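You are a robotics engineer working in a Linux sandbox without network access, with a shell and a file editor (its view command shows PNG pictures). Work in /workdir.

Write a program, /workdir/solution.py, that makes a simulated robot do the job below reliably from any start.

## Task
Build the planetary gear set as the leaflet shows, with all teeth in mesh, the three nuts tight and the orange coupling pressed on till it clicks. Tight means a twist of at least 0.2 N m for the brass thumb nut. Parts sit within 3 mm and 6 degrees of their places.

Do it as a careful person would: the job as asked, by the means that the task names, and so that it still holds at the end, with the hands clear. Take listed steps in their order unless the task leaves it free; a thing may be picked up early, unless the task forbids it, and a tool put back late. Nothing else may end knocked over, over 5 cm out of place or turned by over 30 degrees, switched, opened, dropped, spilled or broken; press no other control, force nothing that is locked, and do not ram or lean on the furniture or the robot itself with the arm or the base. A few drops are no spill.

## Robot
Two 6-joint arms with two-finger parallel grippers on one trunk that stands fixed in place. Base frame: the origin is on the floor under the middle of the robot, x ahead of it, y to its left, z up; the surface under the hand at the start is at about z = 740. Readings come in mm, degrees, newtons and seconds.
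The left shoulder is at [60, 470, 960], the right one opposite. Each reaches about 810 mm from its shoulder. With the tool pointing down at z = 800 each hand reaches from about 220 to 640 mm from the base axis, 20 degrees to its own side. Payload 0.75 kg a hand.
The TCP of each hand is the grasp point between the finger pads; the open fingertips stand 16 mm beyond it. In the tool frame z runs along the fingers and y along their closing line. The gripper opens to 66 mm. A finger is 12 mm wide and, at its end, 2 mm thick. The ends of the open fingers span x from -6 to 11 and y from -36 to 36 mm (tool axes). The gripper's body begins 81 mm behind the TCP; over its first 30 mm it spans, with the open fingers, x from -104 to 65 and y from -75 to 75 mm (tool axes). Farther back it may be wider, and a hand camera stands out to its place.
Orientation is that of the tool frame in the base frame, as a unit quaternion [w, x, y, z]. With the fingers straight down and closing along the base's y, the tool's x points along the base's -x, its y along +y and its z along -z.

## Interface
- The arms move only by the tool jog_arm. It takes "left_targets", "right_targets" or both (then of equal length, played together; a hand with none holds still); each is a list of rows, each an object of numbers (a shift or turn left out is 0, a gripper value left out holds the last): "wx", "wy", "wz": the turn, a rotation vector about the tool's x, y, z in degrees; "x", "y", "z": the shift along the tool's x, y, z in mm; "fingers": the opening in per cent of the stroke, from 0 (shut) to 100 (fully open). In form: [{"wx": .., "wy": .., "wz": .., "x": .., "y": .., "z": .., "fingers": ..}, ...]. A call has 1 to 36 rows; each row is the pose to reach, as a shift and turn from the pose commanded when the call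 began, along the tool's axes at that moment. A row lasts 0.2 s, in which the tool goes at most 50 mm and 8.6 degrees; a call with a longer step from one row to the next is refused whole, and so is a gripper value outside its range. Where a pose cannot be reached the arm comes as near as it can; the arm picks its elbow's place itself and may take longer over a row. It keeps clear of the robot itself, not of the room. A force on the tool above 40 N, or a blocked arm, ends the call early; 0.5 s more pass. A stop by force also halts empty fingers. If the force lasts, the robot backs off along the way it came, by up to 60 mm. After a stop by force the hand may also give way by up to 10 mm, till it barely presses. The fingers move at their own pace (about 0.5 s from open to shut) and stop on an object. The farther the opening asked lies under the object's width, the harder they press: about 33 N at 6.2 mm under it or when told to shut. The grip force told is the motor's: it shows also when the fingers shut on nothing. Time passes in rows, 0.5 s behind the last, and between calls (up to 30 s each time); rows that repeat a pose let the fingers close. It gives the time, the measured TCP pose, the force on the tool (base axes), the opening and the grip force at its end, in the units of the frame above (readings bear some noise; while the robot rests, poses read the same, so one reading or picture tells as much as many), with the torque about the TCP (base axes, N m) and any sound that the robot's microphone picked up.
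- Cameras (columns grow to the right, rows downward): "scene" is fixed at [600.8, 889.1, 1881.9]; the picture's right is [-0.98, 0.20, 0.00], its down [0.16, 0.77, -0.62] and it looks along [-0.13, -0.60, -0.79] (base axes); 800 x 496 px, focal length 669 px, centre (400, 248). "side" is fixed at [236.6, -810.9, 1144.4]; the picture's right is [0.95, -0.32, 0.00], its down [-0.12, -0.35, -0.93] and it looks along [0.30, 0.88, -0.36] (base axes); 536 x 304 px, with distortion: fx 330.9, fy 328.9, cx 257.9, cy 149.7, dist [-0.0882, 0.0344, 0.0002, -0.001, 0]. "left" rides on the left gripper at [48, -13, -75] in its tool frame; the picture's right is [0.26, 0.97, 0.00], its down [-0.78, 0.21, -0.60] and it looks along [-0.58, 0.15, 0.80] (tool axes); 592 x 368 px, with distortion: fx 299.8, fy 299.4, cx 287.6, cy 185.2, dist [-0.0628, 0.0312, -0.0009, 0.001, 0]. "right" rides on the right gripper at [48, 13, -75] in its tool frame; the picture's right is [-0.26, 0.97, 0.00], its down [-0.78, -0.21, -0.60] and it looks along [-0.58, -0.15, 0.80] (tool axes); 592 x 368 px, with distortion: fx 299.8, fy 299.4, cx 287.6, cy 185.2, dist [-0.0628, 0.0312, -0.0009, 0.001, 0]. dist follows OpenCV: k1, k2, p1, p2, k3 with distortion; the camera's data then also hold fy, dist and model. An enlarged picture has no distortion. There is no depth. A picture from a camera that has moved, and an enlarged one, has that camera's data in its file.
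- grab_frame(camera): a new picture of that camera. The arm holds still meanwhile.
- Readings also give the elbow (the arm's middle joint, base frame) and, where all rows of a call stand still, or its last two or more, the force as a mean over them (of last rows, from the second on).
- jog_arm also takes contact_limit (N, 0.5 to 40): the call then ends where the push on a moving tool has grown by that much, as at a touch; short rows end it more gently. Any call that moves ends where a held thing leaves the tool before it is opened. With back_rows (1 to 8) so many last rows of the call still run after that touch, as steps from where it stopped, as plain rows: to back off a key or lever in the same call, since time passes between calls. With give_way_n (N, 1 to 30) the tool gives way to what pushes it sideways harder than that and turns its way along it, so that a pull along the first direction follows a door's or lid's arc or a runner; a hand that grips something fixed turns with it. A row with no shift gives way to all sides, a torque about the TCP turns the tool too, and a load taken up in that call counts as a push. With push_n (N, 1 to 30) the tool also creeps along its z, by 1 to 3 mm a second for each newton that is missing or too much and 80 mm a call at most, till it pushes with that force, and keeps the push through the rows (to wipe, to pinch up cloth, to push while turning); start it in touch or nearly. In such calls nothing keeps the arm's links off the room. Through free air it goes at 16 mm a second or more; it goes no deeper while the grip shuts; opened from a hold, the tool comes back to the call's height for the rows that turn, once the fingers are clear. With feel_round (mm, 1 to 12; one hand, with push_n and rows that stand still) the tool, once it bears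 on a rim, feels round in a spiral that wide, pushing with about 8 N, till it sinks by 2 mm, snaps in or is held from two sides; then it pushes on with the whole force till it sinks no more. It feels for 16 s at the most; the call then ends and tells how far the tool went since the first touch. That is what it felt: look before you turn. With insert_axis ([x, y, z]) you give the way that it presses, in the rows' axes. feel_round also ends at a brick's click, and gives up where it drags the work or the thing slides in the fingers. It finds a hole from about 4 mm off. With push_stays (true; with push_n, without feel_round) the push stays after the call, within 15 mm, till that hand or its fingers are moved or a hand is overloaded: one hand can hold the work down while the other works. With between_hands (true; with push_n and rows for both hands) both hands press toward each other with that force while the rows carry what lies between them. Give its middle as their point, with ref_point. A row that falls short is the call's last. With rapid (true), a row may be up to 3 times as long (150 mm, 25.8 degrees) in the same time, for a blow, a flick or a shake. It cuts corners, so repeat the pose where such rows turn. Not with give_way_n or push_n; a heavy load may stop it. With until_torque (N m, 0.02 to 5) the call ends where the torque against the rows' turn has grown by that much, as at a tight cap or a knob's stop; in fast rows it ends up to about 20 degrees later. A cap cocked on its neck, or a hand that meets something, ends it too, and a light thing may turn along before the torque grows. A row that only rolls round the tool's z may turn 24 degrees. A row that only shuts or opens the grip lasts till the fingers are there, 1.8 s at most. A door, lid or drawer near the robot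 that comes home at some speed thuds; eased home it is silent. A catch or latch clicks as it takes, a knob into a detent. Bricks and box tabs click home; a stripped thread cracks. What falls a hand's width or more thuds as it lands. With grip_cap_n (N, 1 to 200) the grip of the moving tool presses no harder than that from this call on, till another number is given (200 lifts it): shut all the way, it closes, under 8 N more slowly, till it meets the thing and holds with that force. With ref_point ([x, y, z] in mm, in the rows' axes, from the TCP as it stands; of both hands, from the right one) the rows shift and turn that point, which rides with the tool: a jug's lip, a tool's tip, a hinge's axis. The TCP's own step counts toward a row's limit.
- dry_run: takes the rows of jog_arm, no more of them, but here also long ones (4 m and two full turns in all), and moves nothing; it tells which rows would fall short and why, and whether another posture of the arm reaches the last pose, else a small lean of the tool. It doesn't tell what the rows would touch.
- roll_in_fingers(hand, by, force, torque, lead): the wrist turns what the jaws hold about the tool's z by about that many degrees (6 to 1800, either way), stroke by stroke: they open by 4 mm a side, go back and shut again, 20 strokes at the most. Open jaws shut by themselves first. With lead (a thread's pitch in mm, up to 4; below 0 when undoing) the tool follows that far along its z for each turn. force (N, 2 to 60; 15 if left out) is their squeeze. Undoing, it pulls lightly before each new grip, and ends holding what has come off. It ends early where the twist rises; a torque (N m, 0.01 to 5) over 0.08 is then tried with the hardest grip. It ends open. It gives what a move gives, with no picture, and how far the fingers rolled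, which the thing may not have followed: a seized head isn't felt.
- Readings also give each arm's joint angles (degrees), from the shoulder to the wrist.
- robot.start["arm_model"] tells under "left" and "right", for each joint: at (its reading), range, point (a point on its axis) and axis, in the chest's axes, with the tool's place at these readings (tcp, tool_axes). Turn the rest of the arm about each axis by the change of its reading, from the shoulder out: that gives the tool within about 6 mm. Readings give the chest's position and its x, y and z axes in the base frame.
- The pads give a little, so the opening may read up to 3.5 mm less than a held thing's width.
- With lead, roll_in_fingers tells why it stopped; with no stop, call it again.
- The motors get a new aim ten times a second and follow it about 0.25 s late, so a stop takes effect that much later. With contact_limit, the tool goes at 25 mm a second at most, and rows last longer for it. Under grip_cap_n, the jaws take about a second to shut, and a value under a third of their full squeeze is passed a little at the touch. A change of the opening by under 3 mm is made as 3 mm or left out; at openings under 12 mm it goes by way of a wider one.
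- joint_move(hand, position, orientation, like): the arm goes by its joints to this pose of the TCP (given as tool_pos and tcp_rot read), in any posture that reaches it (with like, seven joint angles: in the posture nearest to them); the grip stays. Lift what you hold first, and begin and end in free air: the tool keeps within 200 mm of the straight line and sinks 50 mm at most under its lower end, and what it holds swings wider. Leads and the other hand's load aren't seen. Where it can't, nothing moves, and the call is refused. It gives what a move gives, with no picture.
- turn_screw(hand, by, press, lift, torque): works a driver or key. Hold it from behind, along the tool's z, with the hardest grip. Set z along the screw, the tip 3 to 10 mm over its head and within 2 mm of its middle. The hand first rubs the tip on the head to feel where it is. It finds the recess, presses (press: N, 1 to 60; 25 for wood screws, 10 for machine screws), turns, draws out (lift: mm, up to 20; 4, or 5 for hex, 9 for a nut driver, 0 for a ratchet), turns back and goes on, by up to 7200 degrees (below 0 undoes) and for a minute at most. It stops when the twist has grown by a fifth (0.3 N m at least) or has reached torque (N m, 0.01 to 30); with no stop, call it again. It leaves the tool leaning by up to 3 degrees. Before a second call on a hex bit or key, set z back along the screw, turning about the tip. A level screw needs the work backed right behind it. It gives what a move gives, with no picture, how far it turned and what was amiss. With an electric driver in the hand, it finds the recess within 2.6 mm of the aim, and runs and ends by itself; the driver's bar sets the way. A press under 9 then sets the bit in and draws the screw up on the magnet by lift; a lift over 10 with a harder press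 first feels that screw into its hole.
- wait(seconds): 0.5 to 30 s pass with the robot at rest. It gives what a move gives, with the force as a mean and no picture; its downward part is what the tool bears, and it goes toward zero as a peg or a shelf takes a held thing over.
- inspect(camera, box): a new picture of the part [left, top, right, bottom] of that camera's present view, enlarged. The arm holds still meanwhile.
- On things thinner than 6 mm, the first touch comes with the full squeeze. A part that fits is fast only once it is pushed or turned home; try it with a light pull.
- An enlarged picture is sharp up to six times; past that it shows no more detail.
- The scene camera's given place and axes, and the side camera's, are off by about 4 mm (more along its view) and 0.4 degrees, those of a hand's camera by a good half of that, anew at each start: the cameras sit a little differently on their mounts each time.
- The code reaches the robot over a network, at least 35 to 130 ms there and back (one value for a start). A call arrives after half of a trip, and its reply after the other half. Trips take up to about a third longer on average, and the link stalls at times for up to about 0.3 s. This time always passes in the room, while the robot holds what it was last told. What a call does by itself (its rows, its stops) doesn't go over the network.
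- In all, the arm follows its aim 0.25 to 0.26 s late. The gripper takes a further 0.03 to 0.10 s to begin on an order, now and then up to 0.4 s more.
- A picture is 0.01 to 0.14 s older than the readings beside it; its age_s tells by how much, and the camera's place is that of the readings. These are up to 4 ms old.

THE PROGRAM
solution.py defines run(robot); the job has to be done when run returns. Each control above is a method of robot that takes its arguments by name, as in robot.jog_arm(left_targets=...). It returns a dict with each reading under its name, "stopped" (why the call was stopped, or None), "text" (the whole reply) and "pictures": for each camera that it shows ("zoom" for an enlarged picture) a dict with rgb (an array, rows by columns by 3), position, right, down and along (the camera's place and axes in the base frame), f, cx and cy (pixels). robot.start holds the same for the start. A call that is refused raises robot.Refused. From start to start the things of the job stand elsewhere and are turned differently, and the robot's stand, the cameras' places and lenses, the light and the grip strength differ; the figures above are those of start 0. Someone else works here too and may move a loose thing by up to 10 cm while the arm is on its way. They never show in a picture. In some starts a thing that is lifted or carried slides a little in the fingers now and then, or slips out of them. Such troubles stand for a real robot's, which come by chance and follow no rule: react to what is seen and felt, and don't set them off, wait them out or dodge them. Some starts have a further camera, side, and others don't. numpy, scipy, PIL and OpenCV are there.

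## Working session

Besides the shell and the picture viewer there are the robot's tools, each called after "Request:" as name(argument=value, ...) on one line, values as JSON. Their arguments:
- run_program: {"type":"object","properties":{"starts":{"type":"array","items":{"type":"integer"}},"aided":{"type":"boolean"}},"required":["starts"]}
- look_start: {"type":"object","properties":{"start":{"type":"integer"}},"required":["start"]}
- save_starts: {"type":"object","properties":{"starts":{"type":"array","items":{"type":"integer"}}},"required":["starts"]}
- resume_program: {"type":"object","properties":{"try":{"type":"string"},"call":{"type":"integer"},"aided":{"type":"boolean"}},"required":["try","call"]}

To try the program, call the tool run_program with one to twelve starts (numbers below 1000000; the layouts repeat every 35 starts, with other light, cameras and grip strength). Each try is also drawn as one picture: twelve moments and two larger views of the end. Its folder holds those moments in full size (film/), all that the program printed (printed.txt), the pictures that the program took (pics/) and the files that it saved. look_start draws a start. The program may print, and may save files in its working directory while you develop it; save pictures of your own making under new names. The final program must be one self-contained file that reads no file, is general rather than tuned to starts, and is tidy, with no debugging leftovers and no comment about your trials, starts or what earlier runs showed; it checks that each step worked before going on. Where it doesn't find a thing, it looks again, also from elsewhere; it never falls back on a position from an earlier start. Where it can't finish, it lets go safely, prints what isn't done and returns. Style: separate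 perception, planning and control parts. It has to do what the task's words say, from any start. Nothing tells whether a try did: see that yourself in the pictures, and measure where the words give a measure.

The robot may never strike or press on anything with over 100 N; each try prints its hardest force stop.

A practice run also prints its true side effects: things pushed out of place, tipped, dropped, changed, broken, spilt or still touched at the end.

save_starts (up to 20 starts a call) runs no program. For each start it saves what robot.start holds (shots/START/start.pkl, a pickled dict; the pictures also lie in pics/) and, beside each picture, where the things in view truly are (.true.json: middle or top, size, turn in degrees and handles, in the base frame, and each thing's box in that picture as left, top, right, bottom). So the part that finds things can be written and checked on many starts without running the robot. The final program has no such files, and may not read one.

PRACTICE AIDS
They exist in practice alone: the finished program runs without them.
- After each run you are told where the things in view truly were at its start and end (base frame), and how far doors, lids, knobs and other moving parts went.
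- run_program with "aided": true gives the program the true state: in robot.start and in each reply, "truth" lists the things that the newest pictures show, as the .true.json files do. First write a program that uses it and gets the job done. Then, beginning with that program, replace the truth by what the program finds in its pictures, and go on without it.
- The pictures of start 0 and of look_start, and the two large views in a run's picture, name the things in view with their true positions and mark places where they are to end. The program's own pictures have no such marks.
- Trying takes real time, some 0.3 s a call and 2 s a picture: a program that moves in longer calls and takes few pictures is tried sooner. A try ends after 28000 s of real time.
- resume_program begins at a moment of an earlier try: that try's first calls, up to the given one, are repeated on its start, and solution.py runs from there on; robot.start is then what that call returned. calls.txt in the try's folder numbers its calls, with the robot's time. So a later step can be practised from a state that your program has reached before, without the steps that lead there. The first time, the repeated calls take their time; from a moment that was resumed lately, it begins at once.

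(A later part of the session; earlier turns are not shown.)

```bash
cd /workdir; cat src/d_parts.py src/e_fit.py src/f_calib.py
```

```text
STUDS = [polar(66, angle)[:2] for angle in (60, 180, 300)]
PIN_HOLES = [polar(30, angle)[:2] for angle in (0, 120, 240)]


def eared_disc(low, high, bore=0.0, hole=3.35):
    """The outline that housing, ring gear and cover share: a round wall with an ear for each stud."""
    shape = Shape().solid(56, low, high, bore=bore)
    for stud in STUDS:
        angle = bearing_of(stud)
        shape.arc(56, high, start=angle + 12, end=angle + 108, count=20)
        shape.arc(9.9, high, stud, angle - 90, angle + 90, count=8).arc(hole, high, stud, count=8)
        shape.solid(10, low, high, stud, bore=hole).solid(6.5, low, high, stud * 56 / 66)
    return shape


def housing_shape():
    shape = eared_disc(0, 53.9, bore=46, hole=3).post(56, 14, 51, count=4)
    shape.arc(46, 53.9, count=60).arcs((46, 30.1), (21.4, 34.7), (25.7, 35.8), count=24).solid(25.7, 30, 35.8, bore=21.6)
    shape.slab(-88, 80, -80, 80, 12)
    for stud in STUDS:
        shape.post(3, 57, 97, stud, count=8).arc(1.95, 101, stud, count=6).solid(3, 54, 101, stud)
    return shape


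def spider(shape, hub, end, low, high):
    """Adds the three arms of the carrier or its top."""
    for hole in PIN_HOLES:
        along = pose(about_z(bearing_of(hole)))
        for side in (-end, end):
            shape.line(apply(along, [hub, side, high]), apply(along, [27, side, high]), count=5)
        shape.solid(end, low, high, hole * 0.5).solid(end - 2, low, high, hole * 0.6)
    return shape


def carrier_shape():
    shape = Shape().arcs((4, 44.1), (6, 41), (10, 24.7), count=18).post(6, 26, 40, count=4)
    shape.solid(6, 25, 41).solid(4, 41, 44.1).solid(10, 0, 24.7).solid(16, 10, 15.2)
    for hole in PIN_HOLES:
        shape.arc(5.15, 22.1, hole, count=12).arc(6.2, 23.1, hole, count=12).arc(10.05, 22.7, hole, count=20)
        shape.post(10, 11, 21, hole, count=3).solid(10, 10, 22.7, hole, bore=6.2)
    return spider(shape, 15, 9.5, 10, 15.2)


def carrier_top_shape():
    shape = Shape().arcs((9.5, 9.2), (15.05, 8.9), (9.5, 0.5), count=28).solid(15, 0, 8.9, bore=9.5)
    for hole in PIN_HOLES:
        angle = bearing_of(hole)
        shape.arc(5.45, 3.7, hole, count=16).arc(9.5, 3.7, hole, angle - 90, angle + 90, count=12)
        shape.solid(9.5, 0, 3.7, hole, bore=5.45)
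        along = pose(about_z(angle))
        for side in (-9.5, 9.5):
            shape.line(apply(along, [14, side, 3.7]), apply(along, [30, side, 3.7]), count=5)
        shape.solid(7.5, 0, 3.7, hole * 0.57)
    return shape


def bearing_shape(bore, radius, height, seal):
    shape = Shape().arcs((bore + 0.75, height), (seal[0], height), (seal[1], height), (radius - 1.05, height))
    shape.arcs((radius, height - 1), (radius, 0.9), (bore, 0.9), count=24).post(radius, 2, height - 2, count=3)
    return shape.solid(radius, 0.9, height - 1, bore=bore)


def pin_shape():
    return Shape().arcs((3.55, 33), (5, 30.8), (5, 1.5), count=24).post(5, 3, 29, count=10).solid(5, 1.5, 30.8).solid(3.55, 0, 33)


def bush_shape():
    shape = Shape().arcs((5.35, 17.1), (7.2, 16.6), (11, 1.6)).post(7.2, 3, 15, count=5)
    return shape.solid(7.2, 0, 16.6, bore=5.3).solid(11, 0, 1.6, bore=7)


def planet_shape():
    shape = Shape().arcs((8.25, 15.2), (12.4, 15.2), count=40).arc(7.45, 1.7, count=16)
    return shape.solid(12.4, 0, 15.2, bore=7.6).solid(17, 0, 12, bore=13)


def ring_shape():
    return eared_disc(0, 18, bore=47.4).arc(47.4, 18, count=60).solid(48, 0, 15, bore=43.6)


def sun_shape():
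    shape = Shape().arcs((3.1, 70.9), (4.7, 68.6), (6.4, 59.8), (7.4, 58.4), (8.5, 20.8), count=20).arc(12.4, 15.1, count=40)
    shape.post(7.4, 23, 57, count=8).solid(3.1, 68, 70.9).solid(4.7, 58, 68.6).solid(7.4, 20, 58.4).solid(8.5, 15, 20.8)
    return shape.solid(12.4, 0, 15.1).solid(17, 0, 12, bore=13)


def cover_shape():
    shape = eared_disc(0, 19.3).arcs((8.95, 27.2), (17.7, 31.2), (22.9, 31.6)).arc(23, 19.4, count=20)
    return shape.solid(23, 19, 31.6, bore=17.8).solid(18, 19, 27.2, bore=9)


def nut_shape():
    shape = Shape().arcs((3.35, 15), (12, 15), count=36).post(12.9, 2, 13, count=4)
    return shape.solid(12.9, 1, 14, bore=3.3).solid(12, 0, 15, bore=3.3)


def coupling_shape():
    shape = Shape().arcs((16.75, 29), (18.75, 27), (18.75, 17), count=40).post(18.75, 18, 26, count=3)
    return shape.solid(16.75, 27, 29).solid(18.75, 17, 27).solid(11, 0, 17)


def parts_block_shape():
    shape = Shape().slab(-107.5, 107.5, -26, 26, 16).arc(10.4, 16, (50.3, 0), count=16)
    for x in (-87.5, -53.5, -19.5):
        shape.arc(5.4, 16, (x, 0), count=10)
    return shape


class Kind:
    """A kind of thing.

    grip: the width that the fingers hold and the height of their tips on the part;
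    seat: the height of its foot in the housing;
    catches: the heights over its seat at which it may catch on its way down;
    period: the turn after which it looks the same (0 for round parts); weight: in newtons.
    """

    def __init__(self, name, shape, grip=None, seat=0.0, catches=(), period=0, count=1, weight=0.8):
        self.name, self.shape, self.grip, self.seat, self.catches = name, shape, grip, seat, catches
        self.period, self.count, self.weight = period, count, weight
        self.radius, self.height = float(np.linalg.norm(shape.crown[:, :2], axis=1).max()), float(shape.crown[:, 2].max())
        self.bounds = np.array([polar(self.radius, angle, z) for angle in range(0, 360, 45) for z in (0, self.height)])


HOUSING = Kind('gear housing', housing_shape(), (10, 42), period=360, weight=0)
PARTS_BLOCK = Kind('parts block', parts_block_shape(), period=360)
LARGE_BEARING = Kind('large bearing', bearing_shape(10, 21, 12, (13.3, 17.8)), (42, 6.5), 30, (5.8,))
CARRIER = Kind('planet carrier', carrier_shape(), (12, 29), 31, (11,), period=120, weight=1.9)
PIN = Kind('planet pin', pin_shape(), (10, 20), 46.5, (7.6,), count=3)
BUSH = Kind('bronze bush', bush_shape(), (14.4, 7), 54.2, (25,), count=3)
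PLANET = Kind('planet gear', planet_shape(), (33, 4), 56, (23, 15.4), count=3)
RING = Kind('ring gear', ring_shape(), (12, 5), 54, (47, 17.5), period=120, weight=5.8)
SUN = Kind('sun gear shaft', sun_shape(), (14.8, 34), 55.4, (18.8, 15), weight=1.8)
CARRIER_TOP = Kind('carrier top', carrier_top_shape(), (30, 4.2), 71.4, (55, 7.7), period=120)
COVER = Kind('housing cover', cover_shape(), (46, 22), 71.5, (40, 29), period=120, weight=3.4)
SMALL_BEARING = Kind('small bearing', bearing_shape(7.5, 17.5, 11, (10.55, 14.65)), (35, 5.3), 99.2, (28, 17))
NUT = Kind('thumb nut', nut_shape(), (25.5, 4), 90.9, (12.5,), count=3)
COUPLING = Kind('orange coupling', coupling_shape(), (37.5, 17), 114.4, (12.2,))
LEAFLET = [LARGE_BEARING, CARRIER, PIN, BUSH, PLANET, RING, SUN, CARRIER_TOP, COVER, SMALL_BEARING, NUT, COUPLING]
THREAD_PITCH = 1.0
NUT_TORQUE = 0.3                                    # N m as read, of which the wrist's own friction takes up to 0.08


class Thing:
    """One part, where it was last seen."""

    def __init__(self, kind, placed):
        self.kind, self.pose, self.mounted = kind, placed, False

    def gap_to(self, point):
        """How far, seen from above, a point lies from this thing."""
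        return float(np.linalg.norm(self.crown[:, :2] - point[:2], axis=1).min())

    @property
    def position(self):
        return self.pose[:3, 3]

    @property
    def crown(self):
        return apply(self.pose, self.kind.shape.crown)

    @property
    def bounds(self):
        return apply(self.pose, self.kind.bounds)


# ======================================================================== perception

Fit = collections.namedtuple('Fit', 'pose score count information')
Patch = collections.namedtuple('Patch', 'area spot radius mask')
WOOD = np.float32([0.15, -0.26])                    # a hue: the logarithms of red and of blue over green


def looseness(spread, frame=np.eye(4), pivot=None):
    """Covariance of a twist in frame, for these spreads of shift and turn in the pivot's frame."""
    change = np.eye(6) if pivot is None else twists_from(frame, pivot)
    return change @ np.diag(np.square(spread)) @ change.T


class Picture:
    """An undistorted picture from a hand's camera, and the fitting of shapes to its edges."""

    def __init__(self, data, model, opening):
        self.rgb, self.model, self.gripper = data['rgb'], model, Gripper(opening)
        self.f, self.centre = float(data['f']), np.array([data['cx'] - 0.5, data['cy'] - 0.5])
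        self.size = np.array(self.rgb.shape[1::-1])
        axes = Rotation.from_matrix(np.array([data['right'], data['down'], data['along']], float).T).as_matrix()
        self.joints = solve_joints(model.side, pose(axes, data['position']) @ inverse(MOUNTS[model.side]))
        self.camera = model.tool(self.joints) @ model.mount
        self.tone = cv2.GaussianBlur(np.log(self.rgb.astype(np.float32) + 20), (0, 0), 0.9)
        self._directions = {}

    @property
    def tool(self):
        return self.camera @ inverse(self.model.mount)

    def pixels(self, points, camera=None):
        points = apply(inverse(self.camera if camera is None else camera), points)
        return points[..., :2] / np.maximum(points[..., 2:], 1.0) * self.f + self.centre

    def on_level(self, pixel, z):
        """The point at height z that a pixel shows."""
        ray = self.camera[:3, :3] @ np.r_[(np.asarray(pixel) - self.centre) / self.f, 1.0]
        return self.camera[:3, 3] + ray * (z - self.camera[2, 3]) / min(ray[2], -0.05)

    def scale(self, point):
        """Pixels to the millimetre at a point."""
        return self.f / max(apply(inverse(self.camera), point)[2], 20.0)

    def inside(self, pixels):
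        return ((pixels > 2) & (pixels < self.size - 3)).all(-1)

    def fingers(self):
        """Where the fingers cover the picture."""
        mask = np.zeros(self.rgb.shape[:2], np.uint8)
        for side in (1, -1):
            corners = (Gripper.FINGER.corners + [0, self.gripper.opening / 2, 0]) * [1, side, 1]
            outline = np.clip(self.pixels(apply(self.tool, corners)), -3e4, 3e4).astype(np.int32)
            cv2.fillConvexPoly(mask, cv2.convexHull(outline), 1)
        return cv2.dilate(mask, np.ones((int(self.f / 40), int(self.f / 40)), np.uint8)) > 0

    def directions(self, shrink):
        """Doubled edge direction at each pixel of the shrunk picture; its length tells how clear the edge is."""
        if shrink not in self._directions:
            tone = cv2.resize(self.tone, None, fx=1 / shrink, fy=1 / shrink, interpolation=cv2.INTER_AREA)
            self._directions[shrink] = edge_directions(tone)
        return self._directions[shrink]

    def hue(self):
        """The hue of each pixel, counted from the table's."""
        hue = self.tone[..., [0, 2]] - self.tone[..., 1:2]
        wood = (np.abs(hue - WOOD).max(2) < 0.13) & (self.tone[..., 1] > 4.3)
        return hue - (np.median(hue[wood], axis=0) if wood.mean() > 0.05 else WOOD)

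    def odd(self):
        """Where the picture shows something other than bare table: another hue, or a sharp edge."""
        slope = np.mean(cv2.Sobel(self.tone, -1, 1, 0, scale=0.125) ** 2 + cv2.Sobel(self.tone, -1, 0, 1, scale=0.125) ** 2, axis=2)
        return (np.linalg.norm(self.hue, axis=2) > 0.17) | (slope > 0.055 ** 2)

    def view_depth(self):
        """How many pixels each pixel lies from the fingers and from the picture's border."""
        return cv2.distanceTransform(np.pad(~self.fingers[2:-2, 2:-2], 2).astype(np.uint8), cv2.DIST_L2, 3)

    def sample(self, image, points, camera=None):
        pixels = np.clip(np.round(self.pixels(points, camera)), 0, self.size - 1).astype(int)
        return image[pixels[..., 1], pixels[..., 0]]

    def covered(self, things, margin):
        """Where these things, and margin round them, cover the picture."""
        mask = np.zeros(self.rgb.shape[:2], np.uint8)
        for thing in things:
            if (thing.position - self.camera[:3, 3]) @ self.camera[:3, 2] > 50:
                for hull in thing.kind.shape.hulls:
                    outline = cv2.convexHull(np.clip(self.pixels(apply(thing.pose, hull)), -3e4, 3e4).astype(np.int32))
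                    cv2.fillConvexPoly(mask, outline, 1)
                    cv2.polylines(mask, [outline], True, 1, int(2 * margin * self.scale(thing.position)) + 1)
        return mask > 0

    def in_sight(self, points, hiders):
        eye = self.camera[:3, 3]
        seen = (np.abs(self.pixels(points) - self.size / 2) < self.size).all(1) & ((points - eye) @ self.camera[:3, 2] > 10)
        for shape, placed in [(self.gripper, self.tool), *hiders]:
            back = inverse(placed)
            seen[seen] = ~shape.hides(apply(back, points[seen]), apply(back, eye))
        return seen

    def outline(self, shape, placed, hiders=()):
        """A shape's edge points (in its frame), their pixels and normals, and which of them are in sight."""
        points, tangents = shape.edges_from(apply(inverse(placed), self.camera[:3, 3]))
        spots = apply(placed, points)
        pixels = self.pixels(spots)
        along = self.pixels(spots + 0.1 * tangents @ placed[:3, :3].T) - pixels
        normals = along[:, ::-1] * [1, -1] / np.maximum(np.linalg.norm(along, axis=1), 1e-9)[:, None]
        return points, pixels, normals, self.in_sight(spots, [(shape, placed), *hiders])

    def edge_offsets(self, pixels, normals, reach):
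        """Offset along each normal to the likeliest edge within reach, and how clear that edge is."""
        span = int(math.ceil(reach)) + 2
        steps = np.arange(-span, span + 0.1, 0.5, dtype=np.float32)
        profile = 0
        for side in (-1.5, 0, 1.5):
            start = pixels + side * normals[:, ::-1] * [1, -1]
            grid = (start[:, None] + steps[None, :, None] * normals[:, None]).astype(np.float32)
            profile = profile + cv2.remap(self.tone, grid, None, cv2.INTER_LINEAR, borderMode=cv2.BORDER_REPLICATE)
        slope = np.linalg.norm(profile[:, 2:] - profile[:, :-2], axis=2) / 3
        before, here, after, steps = slope[:, :-2], slope[:, 1:-1], slope[:, 2:], steps[2:-2]
        clear = here ** 2 / (here ** 2 + 0.03 ** 2)
        merit = np.where((here >= before) & (here > after), clear * here ** 0.25 * np.exp(-(steps / reach) ** 2), 0)
        best, rows = merit.argmax(1), np.arange(len(pixels))
        before, here, after = before[rows, best], here[rows, best], after[rows, best]
        fine = 0.25 * (before - after) / np.minimum(before - 2 * here + after, -1e-9)
        return steps[best] + np.clip(fine, -0.25, 0.25), clear[rows, best] * (merit[rows, best] > 0)

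    def slide(self, shape, guesses, reach, hiders=(), keep=3, grain=1.0):
        """Slides each guessed pose over its level, by up to reach; gives the poses that match the edges best."""
        scale = self.scale(guesses[0][:3, 3])
        shrink = int(np.clip(round(0.75 * grain * scale), 1, 8))
        field, span, found = self.directions(shrink), int(reach * scale / shrink) + 1, []
        for guess in guesses:
            points, pixels, normals, seen = self.outline(shape, guess, hiders)
            if seen.sum() < 8:
                continue
            cells, normals = np.round((pixels[seen] + 0.5) / shrink - 0.5).astype(int), normals[seen]
            low, high = cells.min(0), cells.max(0) + 1
            template = np.zeros((high[1] - low[1], high[0] - low[0], 2), np.float32)
            doubled = np.stack([normals[:, 0] ** 2 - normals[:, 1] ** 2, 2 * normals[:, 0] * normals[:, 1]], 1)
            np.add.at(template, (cells[:, 1] - low[1], cells[:, 0] - low[0]), doubled)
            window = cv2.warpAffine(field, np.float32([[1, 0, span - low[0]], [0, 1, span - low[1]]]),
                                    tuple(int(v) for v in high - low + 2 * span), flags=cv2.INTER_NEAREST)
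            scores = cv2.matchTemplate(window, template, cv2.TM_CCORR) / seen.sum()
            middle = apply(guess, points[seen].mean(0))
            for _ in range(keep):
                _, score, _, peak = cv2.minMaxLoc(scores)
                cv2.circle(scores, peak, 3, -1.0, -1)
                target = self.on_level(self.pixels(middle) + (np.array(peak) - span) * shrink, middle[2])
                found.append((score, shifted(guess, target - middle)))
        return [match[1] for match in sorted(found, key=lambda match: -match[0])[:keep]]

    def refine(self, shape, placed, loose, hiders=(), prior=None, reaches=(1.2, 0.8, 0.5, 0.3, 0.3)):
        """Draws a shape onto the picture's edges. It may leave its prior pose as the covariance loose allows."""
        prior, stiffness = placed if prior is None else prior, np.linalg.inv(loose)
        scale = self.scale(apply(placed, shape.points.mean(0)))
        for reach in np.clip(np.array(reaches) * scale, 2.0, 14.0):
            points, pixels, normals, seen = self.outline(shape, placed, hiders)
            seen &= self.inside(pixels)
            if seen.sum() < 8:
                return Fit(placed, 0.0, 0, np.zeros((6, 6)))
            offsets, clear = self.edge_offsets(pixels[seen], normals[seen], reach)
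            slope = self.pixel_slope(placed, points[seen], normals[seen])
            drift, step = pose_twist(inverse(prior) @ placed), np.zeros(6)
            for width in (reach, 0.6 * reach, 0.35 * reach):
                weights = clear / (1 + ((offsets - slope @ step) / width) ** 2) ** 2
                information = slope.T @ (slope * weights[:, None])
                step = np.linalg.solve(information + stiffness, slope.T @ (weights * offsets) - stiffness @ drift)
            placed = placed @ twist_pose(step)
        score = np.mean(clear * np.exp(-((offsets - slope @ step) / max(1.0, 0.15 * scale)) ** 2))
        return Fit(placed, float(score), int(seen.sum()), information)

    def pixel_slope(self, placed, points, normals):
        """How a twist of the shape, in its own frame, moves each edge point along its normal."""
        relative = inverse(self.camera) @ placed
        spots = apply(relative, points)
        depth = spots[:, 2:]
        pull = np.hstack([normals, -(normals * spots[:, :2]).sum(1, keepdims=True) / depth]) * self.f / depth
        pull = pull @ relative[:3, :3]
        return np.hstack([pull, np.radians(np.cross(points, pull))])

    def search(self, shape, guesses, reach, spread, hiders=(), keep=3):
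        """The best fit of a shape within reach of the guessed poses."""
        fits = [self.refine(shape, start, looseness(spread), hiders) for start in self.slide(shape, guesses, reach, hiders, keep)]
        return max(fits, key=merit_of, default=Fit(guesses[0], 0.0, 0, np.zeros((6, 6))))


def merit_of(fit):
    return fit.score * fit.count / (fit.count + 10)


def edge_directions(tone):
    gx, gy = cv2.Sobel(tone, -1, 1, 0, scale=0.125), cv2.Sobel(tone, -1, 0, 1, scale=0.125)
    xx, yy, xy = (gx * gx).sum(2), (gy * gy).sum(2), (gx * gy).sum(2)
    return np.dstack([xx - yy, 2 * xy]) / (xx + yy + 0.03 ** 2)[..., None]


class Calibration:
    """Works out both arms' errors and the housing's places from the pictures in which the housing was measured."""

    READING_NOISE = np.diag(np.square([0.25, 0.25, 0.25, 0.05, 0.05, 0.05]))

    def __init__(self, models):
        self.models, self.places, self.sightings = models, [], []

    @property
    def housing(self):
        return self.places[-1]

    def housing_moved(self, roughly):
        self.places.append(upright([roughly[0, 3], roughly[1, 3], TABLE], yaw_of(roughly)))

    def add(self, model, joints, seen, information):
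        noise = 4 * np.linalg.inv(information + 1e-4 * np.eye(6)) + self.READING_NOISE
        self.sightings.append((self.models.index(model), len(self.places) - 1, joints, seen, np.linalg.inv(noise)))
        self.solve()

    def solve(self):
        size = 36 + 3 * len(self.places)
        stiffness = np.r_[np.tile(ArmModel.SPREAD, 2), np.full(size - 36, 100.0)] ** -2
        for trust in (1e6, 100.0, 25.0, 25.0):
            errors = np.concatenate([model.errors for model in self.models] + [np.zeros(size - 36)])
            normal, pull = np.diag(stiffness), -stiffness * errors
            for arm, place, joints, seen, weight in self.sightings:
                model, housing = self.models[arm], self.places[place]
                misfit = pose_twist(inverse(housing) @ model.tool(joints) @ model.mount @ seen)
                slope = np.zeros((6, size))
                slope[:, 18 * arm:18 * arm + 18] = model.sensitivity(joints, housing)
                slope[:, 36 + 3 * place:39 + 3 * place] = -np.eye(6)[:, [0, 1, 5]]
                weighted = slope.T @ weight / (1 + misfit @ weight @ misfit / trust)
                normal += weighted @ slope
                pull -= weighted @ misfit
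            self.covariance = np.linalg.inv(normal)
            step = self.covariance @ pull
            for arm, model in enumerate(self.models):
                model.adopt(model.errors + step[18 * arm:18 * arm + 18])
            self.places = [place @ upright([x, y, 0], yaw) for place, (x, y, yaw) in zip(self.places, step[36:].reshape(-1, 3))]
```

```bash
cd /workdir; cat src/g_find.py src/h_bench.py src/j_arm.py
```

```text
def disc(radius):
    return cv2.getStructuringElement(cv2.MORPH_ELLIPSE, (2 * int(radius) + 1,) * 2)


def depth_in(mask):
    return cv2.distanceTransform(mask.astype(np.uint8), cv2.DIST_L2, 3)


def in_work_area(points):
    reach = np.min([np.linalg.norm((points - shoulder)[..., :2], axis=-1) for shoulder in SHOULDERS.values()], axis=0)
    return (points[..., 0] > 190) & (reach < 790) & (np.abs(points[..., 1]) < 680)


def patches_in(picture, mask):
    """The connected patches of a mask, with their places and sizes on the table; largest first."""
    count, labels, stats, _ = cv2.connectedComponentsWithStats(mask.astype(np.uint8))
    found = []
    for label, (left, top, width, height, area) in enumerate(stats[1:count], 1):
        spot = picture.on_level((left + width / 2, top + height / 2), TABLE + 10)
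        scale = picture.scale(spot)
        if area >= 12 and in_work_area(spot):
            found.append(Patch(area / scale ** 2, spot, math.hypot(width, height) / scale / 2, labels == label))
    return sorted(found, key=lambda patch: -patch.area)


def strange_patches(picture, known):
    """The patches on the table, of a part's size, that none of the known things accounts for."""
    blocks = [thing for thing in known if thing.kind is PARTS_BLOCK]
    on_block = picture.covered(blocks, 0.0) & (depth_in(picture.hue[..., 1] < 0.45) > 1.5)
    explained = picture.covered(blocks, 5.0) & ~on_block | picture.covered([thing for thing in known if thing not in blocks], 5.0)
    mask = (picture.odd & ~explained & (picture.view_depth > 0)).astype(np.uint8)
    mask = cv2.morphologyEx(cv2.morphologyEx(mask, cv2.MORPH_CLOSE, disc(2)), cv2.MORPH_OPEN, disc(1)) > 0
    width = 36 * picture.scale(picture.on_level(picture.size * [0.5, 0.3], TABLE))
    bulk = mask & (depth_in(depth_in(mask) < width) < 1.5 * width)
    found = []
    for patch in patches_in(picture, bulk) + patches_in(picture, mask & ~bulk):
        rim = cv2.dilate(patch.mask.astype(np.uint8), disc(4)) > patch.mask
        whole = picture.view_depth[rim].min() > 0
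        free = (~picture.odd | explained)[rim].mean()
        if patch.area > (35 if whole else 1200) and patch.radius < 160 and free > 0.45:
            found.append(patch._replace(radius=patch.radius + (0 if whole else 40)))
    return sorted(found, key=lambda patch: -patch.area)


def green_patches(picture):
    green = (picture.hue[..., 0] < -0.28) & (picture.hue[..., 1] < 0.36) & ~picture.fingers
    return [patch for patch in patches_in(picture, cv2.morphologyEx(green.astype(np.uint8), cv2.MORPH_OPEN, disc(1)))
            if patch.area > 2500]


def fit_housing(picture, guess, reach, turns=range(0, 360, 5)):
    """The housing in a picture whose camera's place may be off by centimetres and degrees."""
    def settle(start):
        return picture.refine(HOUSING.shape, start, looseness((20, 20, 20, 5, 5, 10)), reaches=(7, 5, 4, 3, 2, 1.5, 1, 0.5, 0.3))

    starts = picture.slide(HOUSING.shape, [guess @ pose(about_z(angle)) for angle in turns], reach, keep=5, grain=2.5)
    fit = max(map(settle, starts or [guess]), key=merit_of)
    return max((settle(fit.pose @ pose(about_z(angle))) for angle in ((0, 120, 240) if len(turns) > 20 else (0,))), key=merit_of)


def identify(bench, wide, close, patch):
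    """The largest kind of thing whose shape fits a patch of the wide picture in the closer picture."""
    best, found = 0.0, None
    for kind in LEAFLET + [PARTS_BLOCK]:
        if patch.area < 0.2 * kind.radius ** 2 or patch.area > 14 * kind.radius * (kind.radius + kind.height):
            continue
        spot = close.on_level(close.pixels(patch.spot), TABLE + kind.height / 2)
        reach = max(0.6 * patch.radius, 0.8 * kind.radius - 0.5 * patch.radius) + 6
        fit = bench.fit_standing(close, kind, upright([*spot[:2], TABLE]), min(reach, 90), range(0, kind.period or 1, 4))
        thing = Thing(kind, fit.pose)
        if fit.score > 0.55 and fit.count > 0.4 * len(kind.shape.points) and fit.score ** 3 * fit.count * kind.radius > best:
            if wide.covered([thing], 4.0)[patch.mask].mean() > 0.3 and wide.odd[wide.covered([thing], 0.0)].mean() > 0.45:
                best, found = fit.score ** 3 * fit.count * kind.radius, thing
    return found


class TableMap:
    """Where the table is bare, where it has been searched, and what stands behind the parts."""

    CELL = 5.0
    CELLS = np.stack(np.meshgrid(np.arange(150, 880, CELL), np.arange(-720, 740, CELL), TABLE, indexing='ij'), -1)[:, :, 0]
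    WORK_AREA = in_work_area(CELLS) & (CELLS[..., 0] > 215) & (CELLS[..., 0] < 780) & (np.abs(CELLS[..., 1] - 30) < 620)

    def __init__(self):
        self.bare, self.seen, self.searched = np.zeros((3, *self.CELLS.shape[:2]), bool)
        self.room, self.clutter = np.zeros(self.bare.shape), np.zeros((0, 3))

    def would_search(self, picture, camera):
        """The cells that a picture like this one shows well from another place of the camera."""
        distance = np.linalg.norm(self.CELLS - camera[:3, 3], axis=2)
        return ((picture.sample(picture.view_depth, self.CELLS, camera) * distance / picture.f > 28)
                & (distance < 1.6 * (camera[2, 3] - TABLE)))

    def note(self, picture, known):
        hidden = picture.covered(known, 2.0)
        self.searched |= self.would_search(picture, picture.camera) & ~picture.sample(hidden, self.CELLS)
        self.seen |= self.searched
        self.bare |= picture.sample((depth_in(~picture.odd) > 2) & (picture.view_depth > 0), self.CELLS)

    def conclude(self, known):
        """Works out the room that each cell has on the table, and takes what stands behind it for tall."""
        top = self.bare.copy()
        for thing in known:
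            top |= np.linalg.norm(self.CELLS[..., :2] - thing.position[:2], axis=2) < min(thing.kind.radius, 70) + 12
            top[self.index(thing.crown)] = True
        top = cv2.morphologyEx(cv2.morphologyEx(top.astype(np.uint8), cv2.MORPH_CLOSE, disc(2)), cv2.MORPH_OPEN, disc(3))
        labels = cv2.connectedComponents(top)[1]
        top = labels == labels[self.index(known[0].position)]
        top |= cv2.morphologyEx((~top).astype(np.uint8), cv2.MORPH_OPEN, disc(5)) == 0
        self.room = depth_in(np.pad(top[1:-1, 1:-1], 1)) * self.CELL
        depth = depth_in(~top) * self.CELL
        behind = (np.cumsum(top, axis=0) > 30) & (depth > 0) & (depth < 130) & (self.seen | (self.CELLS[..., 0] > 620))
        points = self.CELLS + UP * np.minimum(90 + 2 * depth, 270)[..., None]
        self.clutter = points[::2, ::2][behind[::2, ::2]]

    def index(self, points):
        cells = np.round((points[..., :2] - self.CELLS[0, 0, :2]) / self.CELL).astype(int)
        return tuple(np.clip(cells, 0, np.array(self.bare.shape) - 1).T)

    def room_at(self, points):
        return self.room[self.index(points)]


class Bench:
    """What is known about the things on the table, and how pictures keep it up to date."""

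    TURNING = (CARRIER, PIN, BUSH, PLANET, CARRIER_TOP)

    def __init__(self, models):
        self.calibration = Calibration(models)
        self.housing, self.things, self.table = None, [], TableMap()
        self.lost = []                              # the spots near which parts went missing

    def place_housing(self, roughly):
        """Takes note of a new place of the housing."""
        self.calibration.housing_moved(roughly)
        if not self.housing:
            self.housing = Thing(HOUSING, self.calibration.housing)
            self.housing.mounted = True
            self.things.append(self.housing)
        self.move_group(self.mounted(), self.housing, self.calibration.housing)

    def learn(self, picture, fit):
        """Takes a measurement of the housing into the calibration."""
        self.calibration.add(picture.model, picture.joints, inverse(picture.camera) @ fit.pose, fit.information)
        self.move_group(self.mounted(), self.housing, self.calibration.housing)

    def lose(self, thing, spot):
        self.things.remove(thing)
        self.lost.append(spot)

    def set_mounted(self, thing):
        thing.mounted = True
        if len(self.mounted(thing.kind)) == thing.kind.count:
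            self.things = [other for other in self.things if other.mounted or other.kind is not thing.kind]

    def in_housing(self, thing):
        return thing.position[2] > TABLE + 20 and np.linalg.norm((thing.position - self.housing.position)[:2]) < 80

    def add(self, new):
        """Takes in a thing that was found; it replaces what was thought to stand in its place."""
        self.things = [thing for thing in self.things if thing.mounted or PARTS_BLOCK in (thing.kind, new.kind)
                       and thing.kind is not new.kind or min(map(thing.gap_to, new.crown[::5])) > 2] + [new]

    def loose(self, kind=None):
        return [thing for thing in self.things if not thing.mounted and thing.kind in ([kind] if kind else LEAFLET)]

    def missing(self):
        return [kind for kind in LEAFLET + [PARTS_BLOCK] if sum(thing.kind is kind for thing in self.things) < kind.count]

    def mounted(self, *kinds):
        return [thing for thing in self.things if thing.mounted and (not kinds or thing.kind in kinds)]

    def obstacles(self, *but):
        return np.vstack([thing.crown for thing in self.things if thing not in but] + [np.zeros((0, 3))])

    def hiders(self, *but, near=None):
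        return [(thing.kind.shape, thing.pose) for thing in self.things if thing not in but
                and (near is None or np.linalg.norm(thing.position[:2] - near[:2]) < 80 + thing.kind.radius)]

    def slots(self, kind):
        """The free places in the housing for this kind of part."""
        if kind is PIN:
            carrier = self.mounted(CARRIER)[0]
            spots = [(apply(carrier.pose, [*hole, 22]), carrier) for hole in PIN_HOLES]
        elif kind in (BUSH, PLANET):
            spots = [(apply(pin.pose, [0, 0, pin.kind.height]), pin) for pin in self.mounted(PIN if kind is BUSH else BUSH)]
        elif kind is NUT:
            spots = [(apply(self.housing.pose, [*stud, 101]), self.housing) for stud in STUDS]
        else:
            base = {SUN: CARRIER, CARRIER_TOP: CARRIER, SMALL_BEARING: SUN, COUPLING: SUN}.get(kind, HOUSING)
            spots = [(apply(thing.pose, [0, 0, thing.kind.height]), thing) for thing in self.mounted(base)]
        yaw = yaw_of(spots[0][1].pose) + (60 if kind is CARRIER else 0)
        return [upright([x, y, self.housing.position[2] + kind.seat], yaw) for (x, y, _), _ in spots
                if all(math.hypot(x - other.position[0], y - other.position[1]) > 12 for other in self.mounted(kind))]

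    def slot_near(self, kind, goal):
        """The free place that is nearest to a goal, turned as nearly like the goal as the part allows."""
        slot = min(self.slots(kind), key=lambda slot: np.linalg.norm((slot - goal)[:3, 3]))
        yaw = yaw_of(goal) + (wrap(yaw_of(slot) - yaw_of(goal), kind.period) if kind.period else 0)
        return pose(aligning(UP, self.housing.pose[:3, 2]) @ about_z(yaw), slot[:3, 3])

    def move_group(self, group, lead, placed):
        change = twist_pose(pose_twist(placed @ inverse(lead.pose)))
        for thing in group:
            thing.pose = change @ thing.pose

    def fit_group(self, picture, group, lead, prior, spread, reaches):
        shape = Shape()
        for thing in group:
            relative = inverse(lead.pose) @ thing.pose
            shape.include(thing.kind.shape, upright(relative[:3, 3], yaw_of(relative)))
        hiders = self.hiders(*group, near=lead.position)
        return picture.refine(shape, lead.pose, looseness(spread), hiders, prior, reaches)

    def see_assembly(self, picture, learn=False):
        """Sets the housing, with all that is in it, to where this picture shows it; then finds the carrier's turn."""
        fixed = [thing for thing in self.mounted() if thing.kind not in self.TURNING]
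        self.move_group(self.mounted(), self.housing, self.calibration.housing)
        fit = self.fit_group(picture, fixed, self.housing, None, (1, 1, 0.7, 0.15, 0.15, 0.4), (2.5, 1.5, 0.8, 0.5, 0.3))
        if learn and fit.score > 0.5 and fit.count > 120:
            self.learn(picture, fit)
        if fit.score > 0.3:
            self.move_group(self.mounted(), self.housing, fit.pose)
        if self.mounted(CARRIER) and not self.mounted(COVER):
            self.see_carrier(picture)
        return fit

    def see_carrier(self, picture):
        group, carrier = self.mounted(*self.TURNING), self.mounted(CARRIER)[0]
        centred = self.housing.pose @ upright([0, 0, CARRIER.seat], yaw_of(inverse(self.housing.pose) @ carrier.pose))
        fit = self.fit_group(picture, group, carrier, centred, (0.2, 0.2, 0.3, 0.3, 0.3, 3), (2.5, 1.5, 0.8, 0.5, 0.3))
        if fit.score > 0.3:
            self.move_group(group, carrier, fit.pose)
        return fit

    def see_mounted(self, picture, thing, expected):
        """Fits a part near its place in the housing; it may still stand too high."""
        hiders = self.hiders(thing, near=expected[:3, 3])
        loose = looseness((0.7, 0.7, 2, 2, 2, 5))
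        starts = [thing.pose] + [shifted(expected, UP * height) for height in np.arange(0, thing.kind.catches[0] + 5, 2.0)]
        return max((picture.refine(thing.kind.shape, start, loose, hiders) for start in starts), key=merit_of)

    def fit_standing(self, picture, kind, guess, reach, turns, but=None):
        """Fits a thing that stands within reach of the guess: on the table, or askew on the parts block."""
        hiders, grain = self.hiders(but, near=guess[:3, 3]), 2.0 if kind.period else 1.0
        guesses = [guess @ pose(about_z(angle)) for angle in turns]
        fits = []
        for start in picture.slide(kind.shape, guesses, reach, hiders, keep=4, grain=grain):
            flat = upright([*start[:2, 3], TABLE], yaw_of(start))
            fits.append(picture.refine(kind.shape, start, looseness((5, 5, 0.5, 0.15, 0.15, 5)), hiders, flat, (2, 1.2, 0.8, 0.5, 0.3, 0.3)))
            if kind in LEAFLET and any(thing.kind is PARTS_BLOCK and thing.gap_to(start[:3, 3]) < kind.radius for thing in self.things):
                spread = (5, 5, 3, 6, 6, 5) if kind.radius > 25 else (5, 5, 3, 0.5, 0.5, 5)
                fit = picture.refine(kind.shape, start, looseness(spread), hiders, flat, (4, 3, 2, 1.5, 1.2, 0.8, 0.5, 0.3, 0.3))
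                fits.append(fit._replace(score=fit.score - 0.03))
        return max(fits, key=merit_of, default=Fit(guess, 0.0, 0, np.zeros((6, 6))))

    def see_loose(self, picture, thing):
        """Fits a part near the place where it was last seen."""
        if self.in_housing(thing):
            self.see_assembly(picture)
            return self.see_mounted(picture, thing, self.slot_near(thing.kind, thing.pose))
        return self.fit_standing(picture, thing.kind, thing.pose, 14, (-6, -3, 0, 3, 6) if thing.kind.period else (0,), thing)

    def see_held(self, picture, thing, hold):
        """Fits the part in the fingers; hold is its pose in the tool's frame as last known."""
        pinch, hiders = picture.tool @ pose(position=Gripper.PINCH), self.hiders(thing, near=(picture.tool @ hold)[:3, 3])
        fits = []
        for slide, tip in ((0, 0), (0, 6), (0, -6), (-3, 0), (3, 0), (0, 12), (0, -12), (-3, 8), (-3, -8), (3, 8), (3, -8)):
            expected = pinch @ pose(about_y(tip), [0, 0, slide]) @ inverse(pinch) @ picture.tool @ hold
            fits.append(picture.refine(thing.kind.shape, expected, looseness((1.5, 1, 1.5, 1.5, 2.5, 2), expected, pinch),
                                       hiders, reaches=(2.5, 1.8, 1.2, 0.8, 0.5, 0.3, 0.3)))
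            if fits[-1].score > 0.65:
                break
        return max(fits, key=merit_of)


# ======================================================================== control

class Arm:
    """One arm with its gripper and camera. It is told true poses, and makes up for the joints' sag and friction."""

    STIFFNESS = np.array([1.05, 4.0, 4.0, 1.0, 2.5, 0.5])        # of the joints, in N m a degree

    def __init__(self, robot, model):
        self.robot, self.model, self.side = robot, model, model.side
        start = robot.start['pictures'][self.side]
        self.lens = float(start['f']), np.array([start['cx'], start['cy']]), np.array(start['rgb'].shape[1::-1])
        self.extra_sag, self.extra_friction = np.zeros(6), np.zeros(6)
        self.note(robot.start)
        self.lose_track()

    def read_pose(self, reply):
        w, x, y, z = reply[self.side + '_tcp_rot']
        return pose(Rotation.from_quat([x, y, z, w]).as_matrix(), reply[self.side + '_tool_pos'])

    def note(self, reply):
        self.reply, self.joints = reply, solve_joints(self.side, self.read_pose(reply))
        self.width, self.force = reply[self.side + '_gripper_width'], np.array(reply[self.side + '_wrist_force'])

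    @property
    def tool(self):
        return self.model.tool(self.joints)

    def droop(self, joints):
        """How far each joint sags from its command, and how far friction makes it trail."""
        load = shoulder_load(self.side, joints)
        sag = np.array([0, 0.139 * load + 0.06, 0.35, 0, 0, 0]) + self.extra_sag
        friction = np.array([0.12, 0.315 + 0.062 * abs(load), 0.3, 0.1, 0.25, 0.15]) + self.extra_friction
        return sag, np.maximum(friction, 0.03)

    def lose_track(self, stopped=False):
        """Guesses the commanded pose after a call that changed it by itself."""
        sag = 0 if stopped else self.droop(self.joints)[0]
        self.command, self.aim, self.tracked = chain(self.side, self.joints - sag)[0], self.joints, False

    def anchor(self):
        """In free air: tells the commanded pose outright, so that it is known again."""
        if not self.tracked:
            x, y, z, w = Rotation.from_matrix(self.command[:3, :3]).as_quat()
            try:
                self.note(self.robot.joint_move(hand=self.side, position=self.command[:3, 3].tolist(),
                                                orientation=[float(w), float(x), float(y), float(z)]))
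                self.tracked = True
            except self.robot.Refused:
                pass

    def send(self, commands, opening=None, **options):
        """Plays commanded poses as rows; gives the reason if the call was stopped."""
        steps = []
        for command in commands:
            steps += between(steps[-1] if steps else self.command, command, 48, 8.3)
        for first in range(0, len(steps), 36):
            rows = [dict(zip(('x', 'y', 'z', 'wx', 'wy', 'wz'), pose_twist(inverse(self.command) @ step).tolist()))
                    for step in steps[first:first + 36]]
            if opening is not None:
                rows[0]['fingers'] = float(np.clip(100 * opening / STROKE, 0, 100))
            self.note(self.robot.jog_arm(**{self.side + '_targets': rows}, **options))
            self.command = steps[first:first + 36][-1]
            if self.reply['stopped']:
                self.lose_track(stopped=True)
                return self.reply['stopped']
        return None

    def lead_for(self, joints, force):
        """How far the joints' commands must lead for the fingertips to push with this force."""
        tool, points, axes = chain(self.side, joints)
        return np.cross(axes, apply(tool, Gripper.PINCH) - points) @ force / 1000 / self.STIFFNESS

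    def follow(self, path, free=True, forces=None, **options):
        """Takes the tool along true poses, a row each, pushing with the given forces if any.

        Moves in free air teach the arm its sag and friction.
        """
        sag, friction = self.droop(self.joints)
        last = self.joints
        way = np.clip((solve_joints(self.side, self.command) + sag - last) / friction, -1, 1)
        commands = []
        for tool, force in zip(path, itertools.repeat(np.zeros(3)) if forces is None else forces):
            goal = self.model.joints_for(tool)
            (sag, friction), lead = self.droop(goal), self.lead_for(goal, force)
            way, last = np.clip(way + (goal - last) / 0.04, -1, 1), goal
            commands.append(chain(self.side, goal - sag + lead + np.clip(way + lead / 0.07, -1, 1) * friction)[0])
        stopped = self.send(commands, **options)
        if free and forces is None and not stopped:
            miss = (self.joints - last) * (np.abs(way) > 0.99)
            scatter = np.clip(miss, -0.3, 0.3)
            self.extra_sag = np.clip(self.extra_sag + 0.3 * scatter + 0.8 * (miss - scatter), -4, 4)
            self.extra_friction = np.clip(self.extra_friction - 0.08 * scatter * way, -0.4, 0.5)
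        return stopped

    def glide(self, goal, step=12.0, **options):
        """Moves straight to a pose, slowing down toward its end."""
        start = self.tool
        near = between(goal, start, min(step, 4.0), 1.5)[0]
        return self.follow(between(start, near, step) + between(near, goal, 2.0, 0.8), **options)

    def grip(self, opening, **options):
        """Moves the fingers alone."""
        return self.send([self.command], opening, **options)

    def look(self, points=None, margin=0.1):
        """A picture from the hand's camera, enlarged round the given points."""
        focal, centre, size = self.lens
        low, high = np.zeros(2), size
        if points is not None:
            seen = apply(inverse(self.tool @ self.model.mount), points)
            pixels = np.clip(seen[:, :2] / np.maximum(seen[:, 2:], 1) * focal + centre, 0, size)
            low, high = pixels.min(0), pixels.max(0)
        box = size * np.clip(np.max((high - low) / size) * (1 + 2 * margin), 1 / 6, 1)
        corner = np.clip((low + high - box) / 2, 0, size - box)
        reply = self.robot.inspect(camera=self.side, box=[int(v) for v in np.r_[corner, corner + box]])
        picture = Picture(reply['pictures']['zoom'], self.model, self.width)
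        self.joints = picture.joints
        return picture
```

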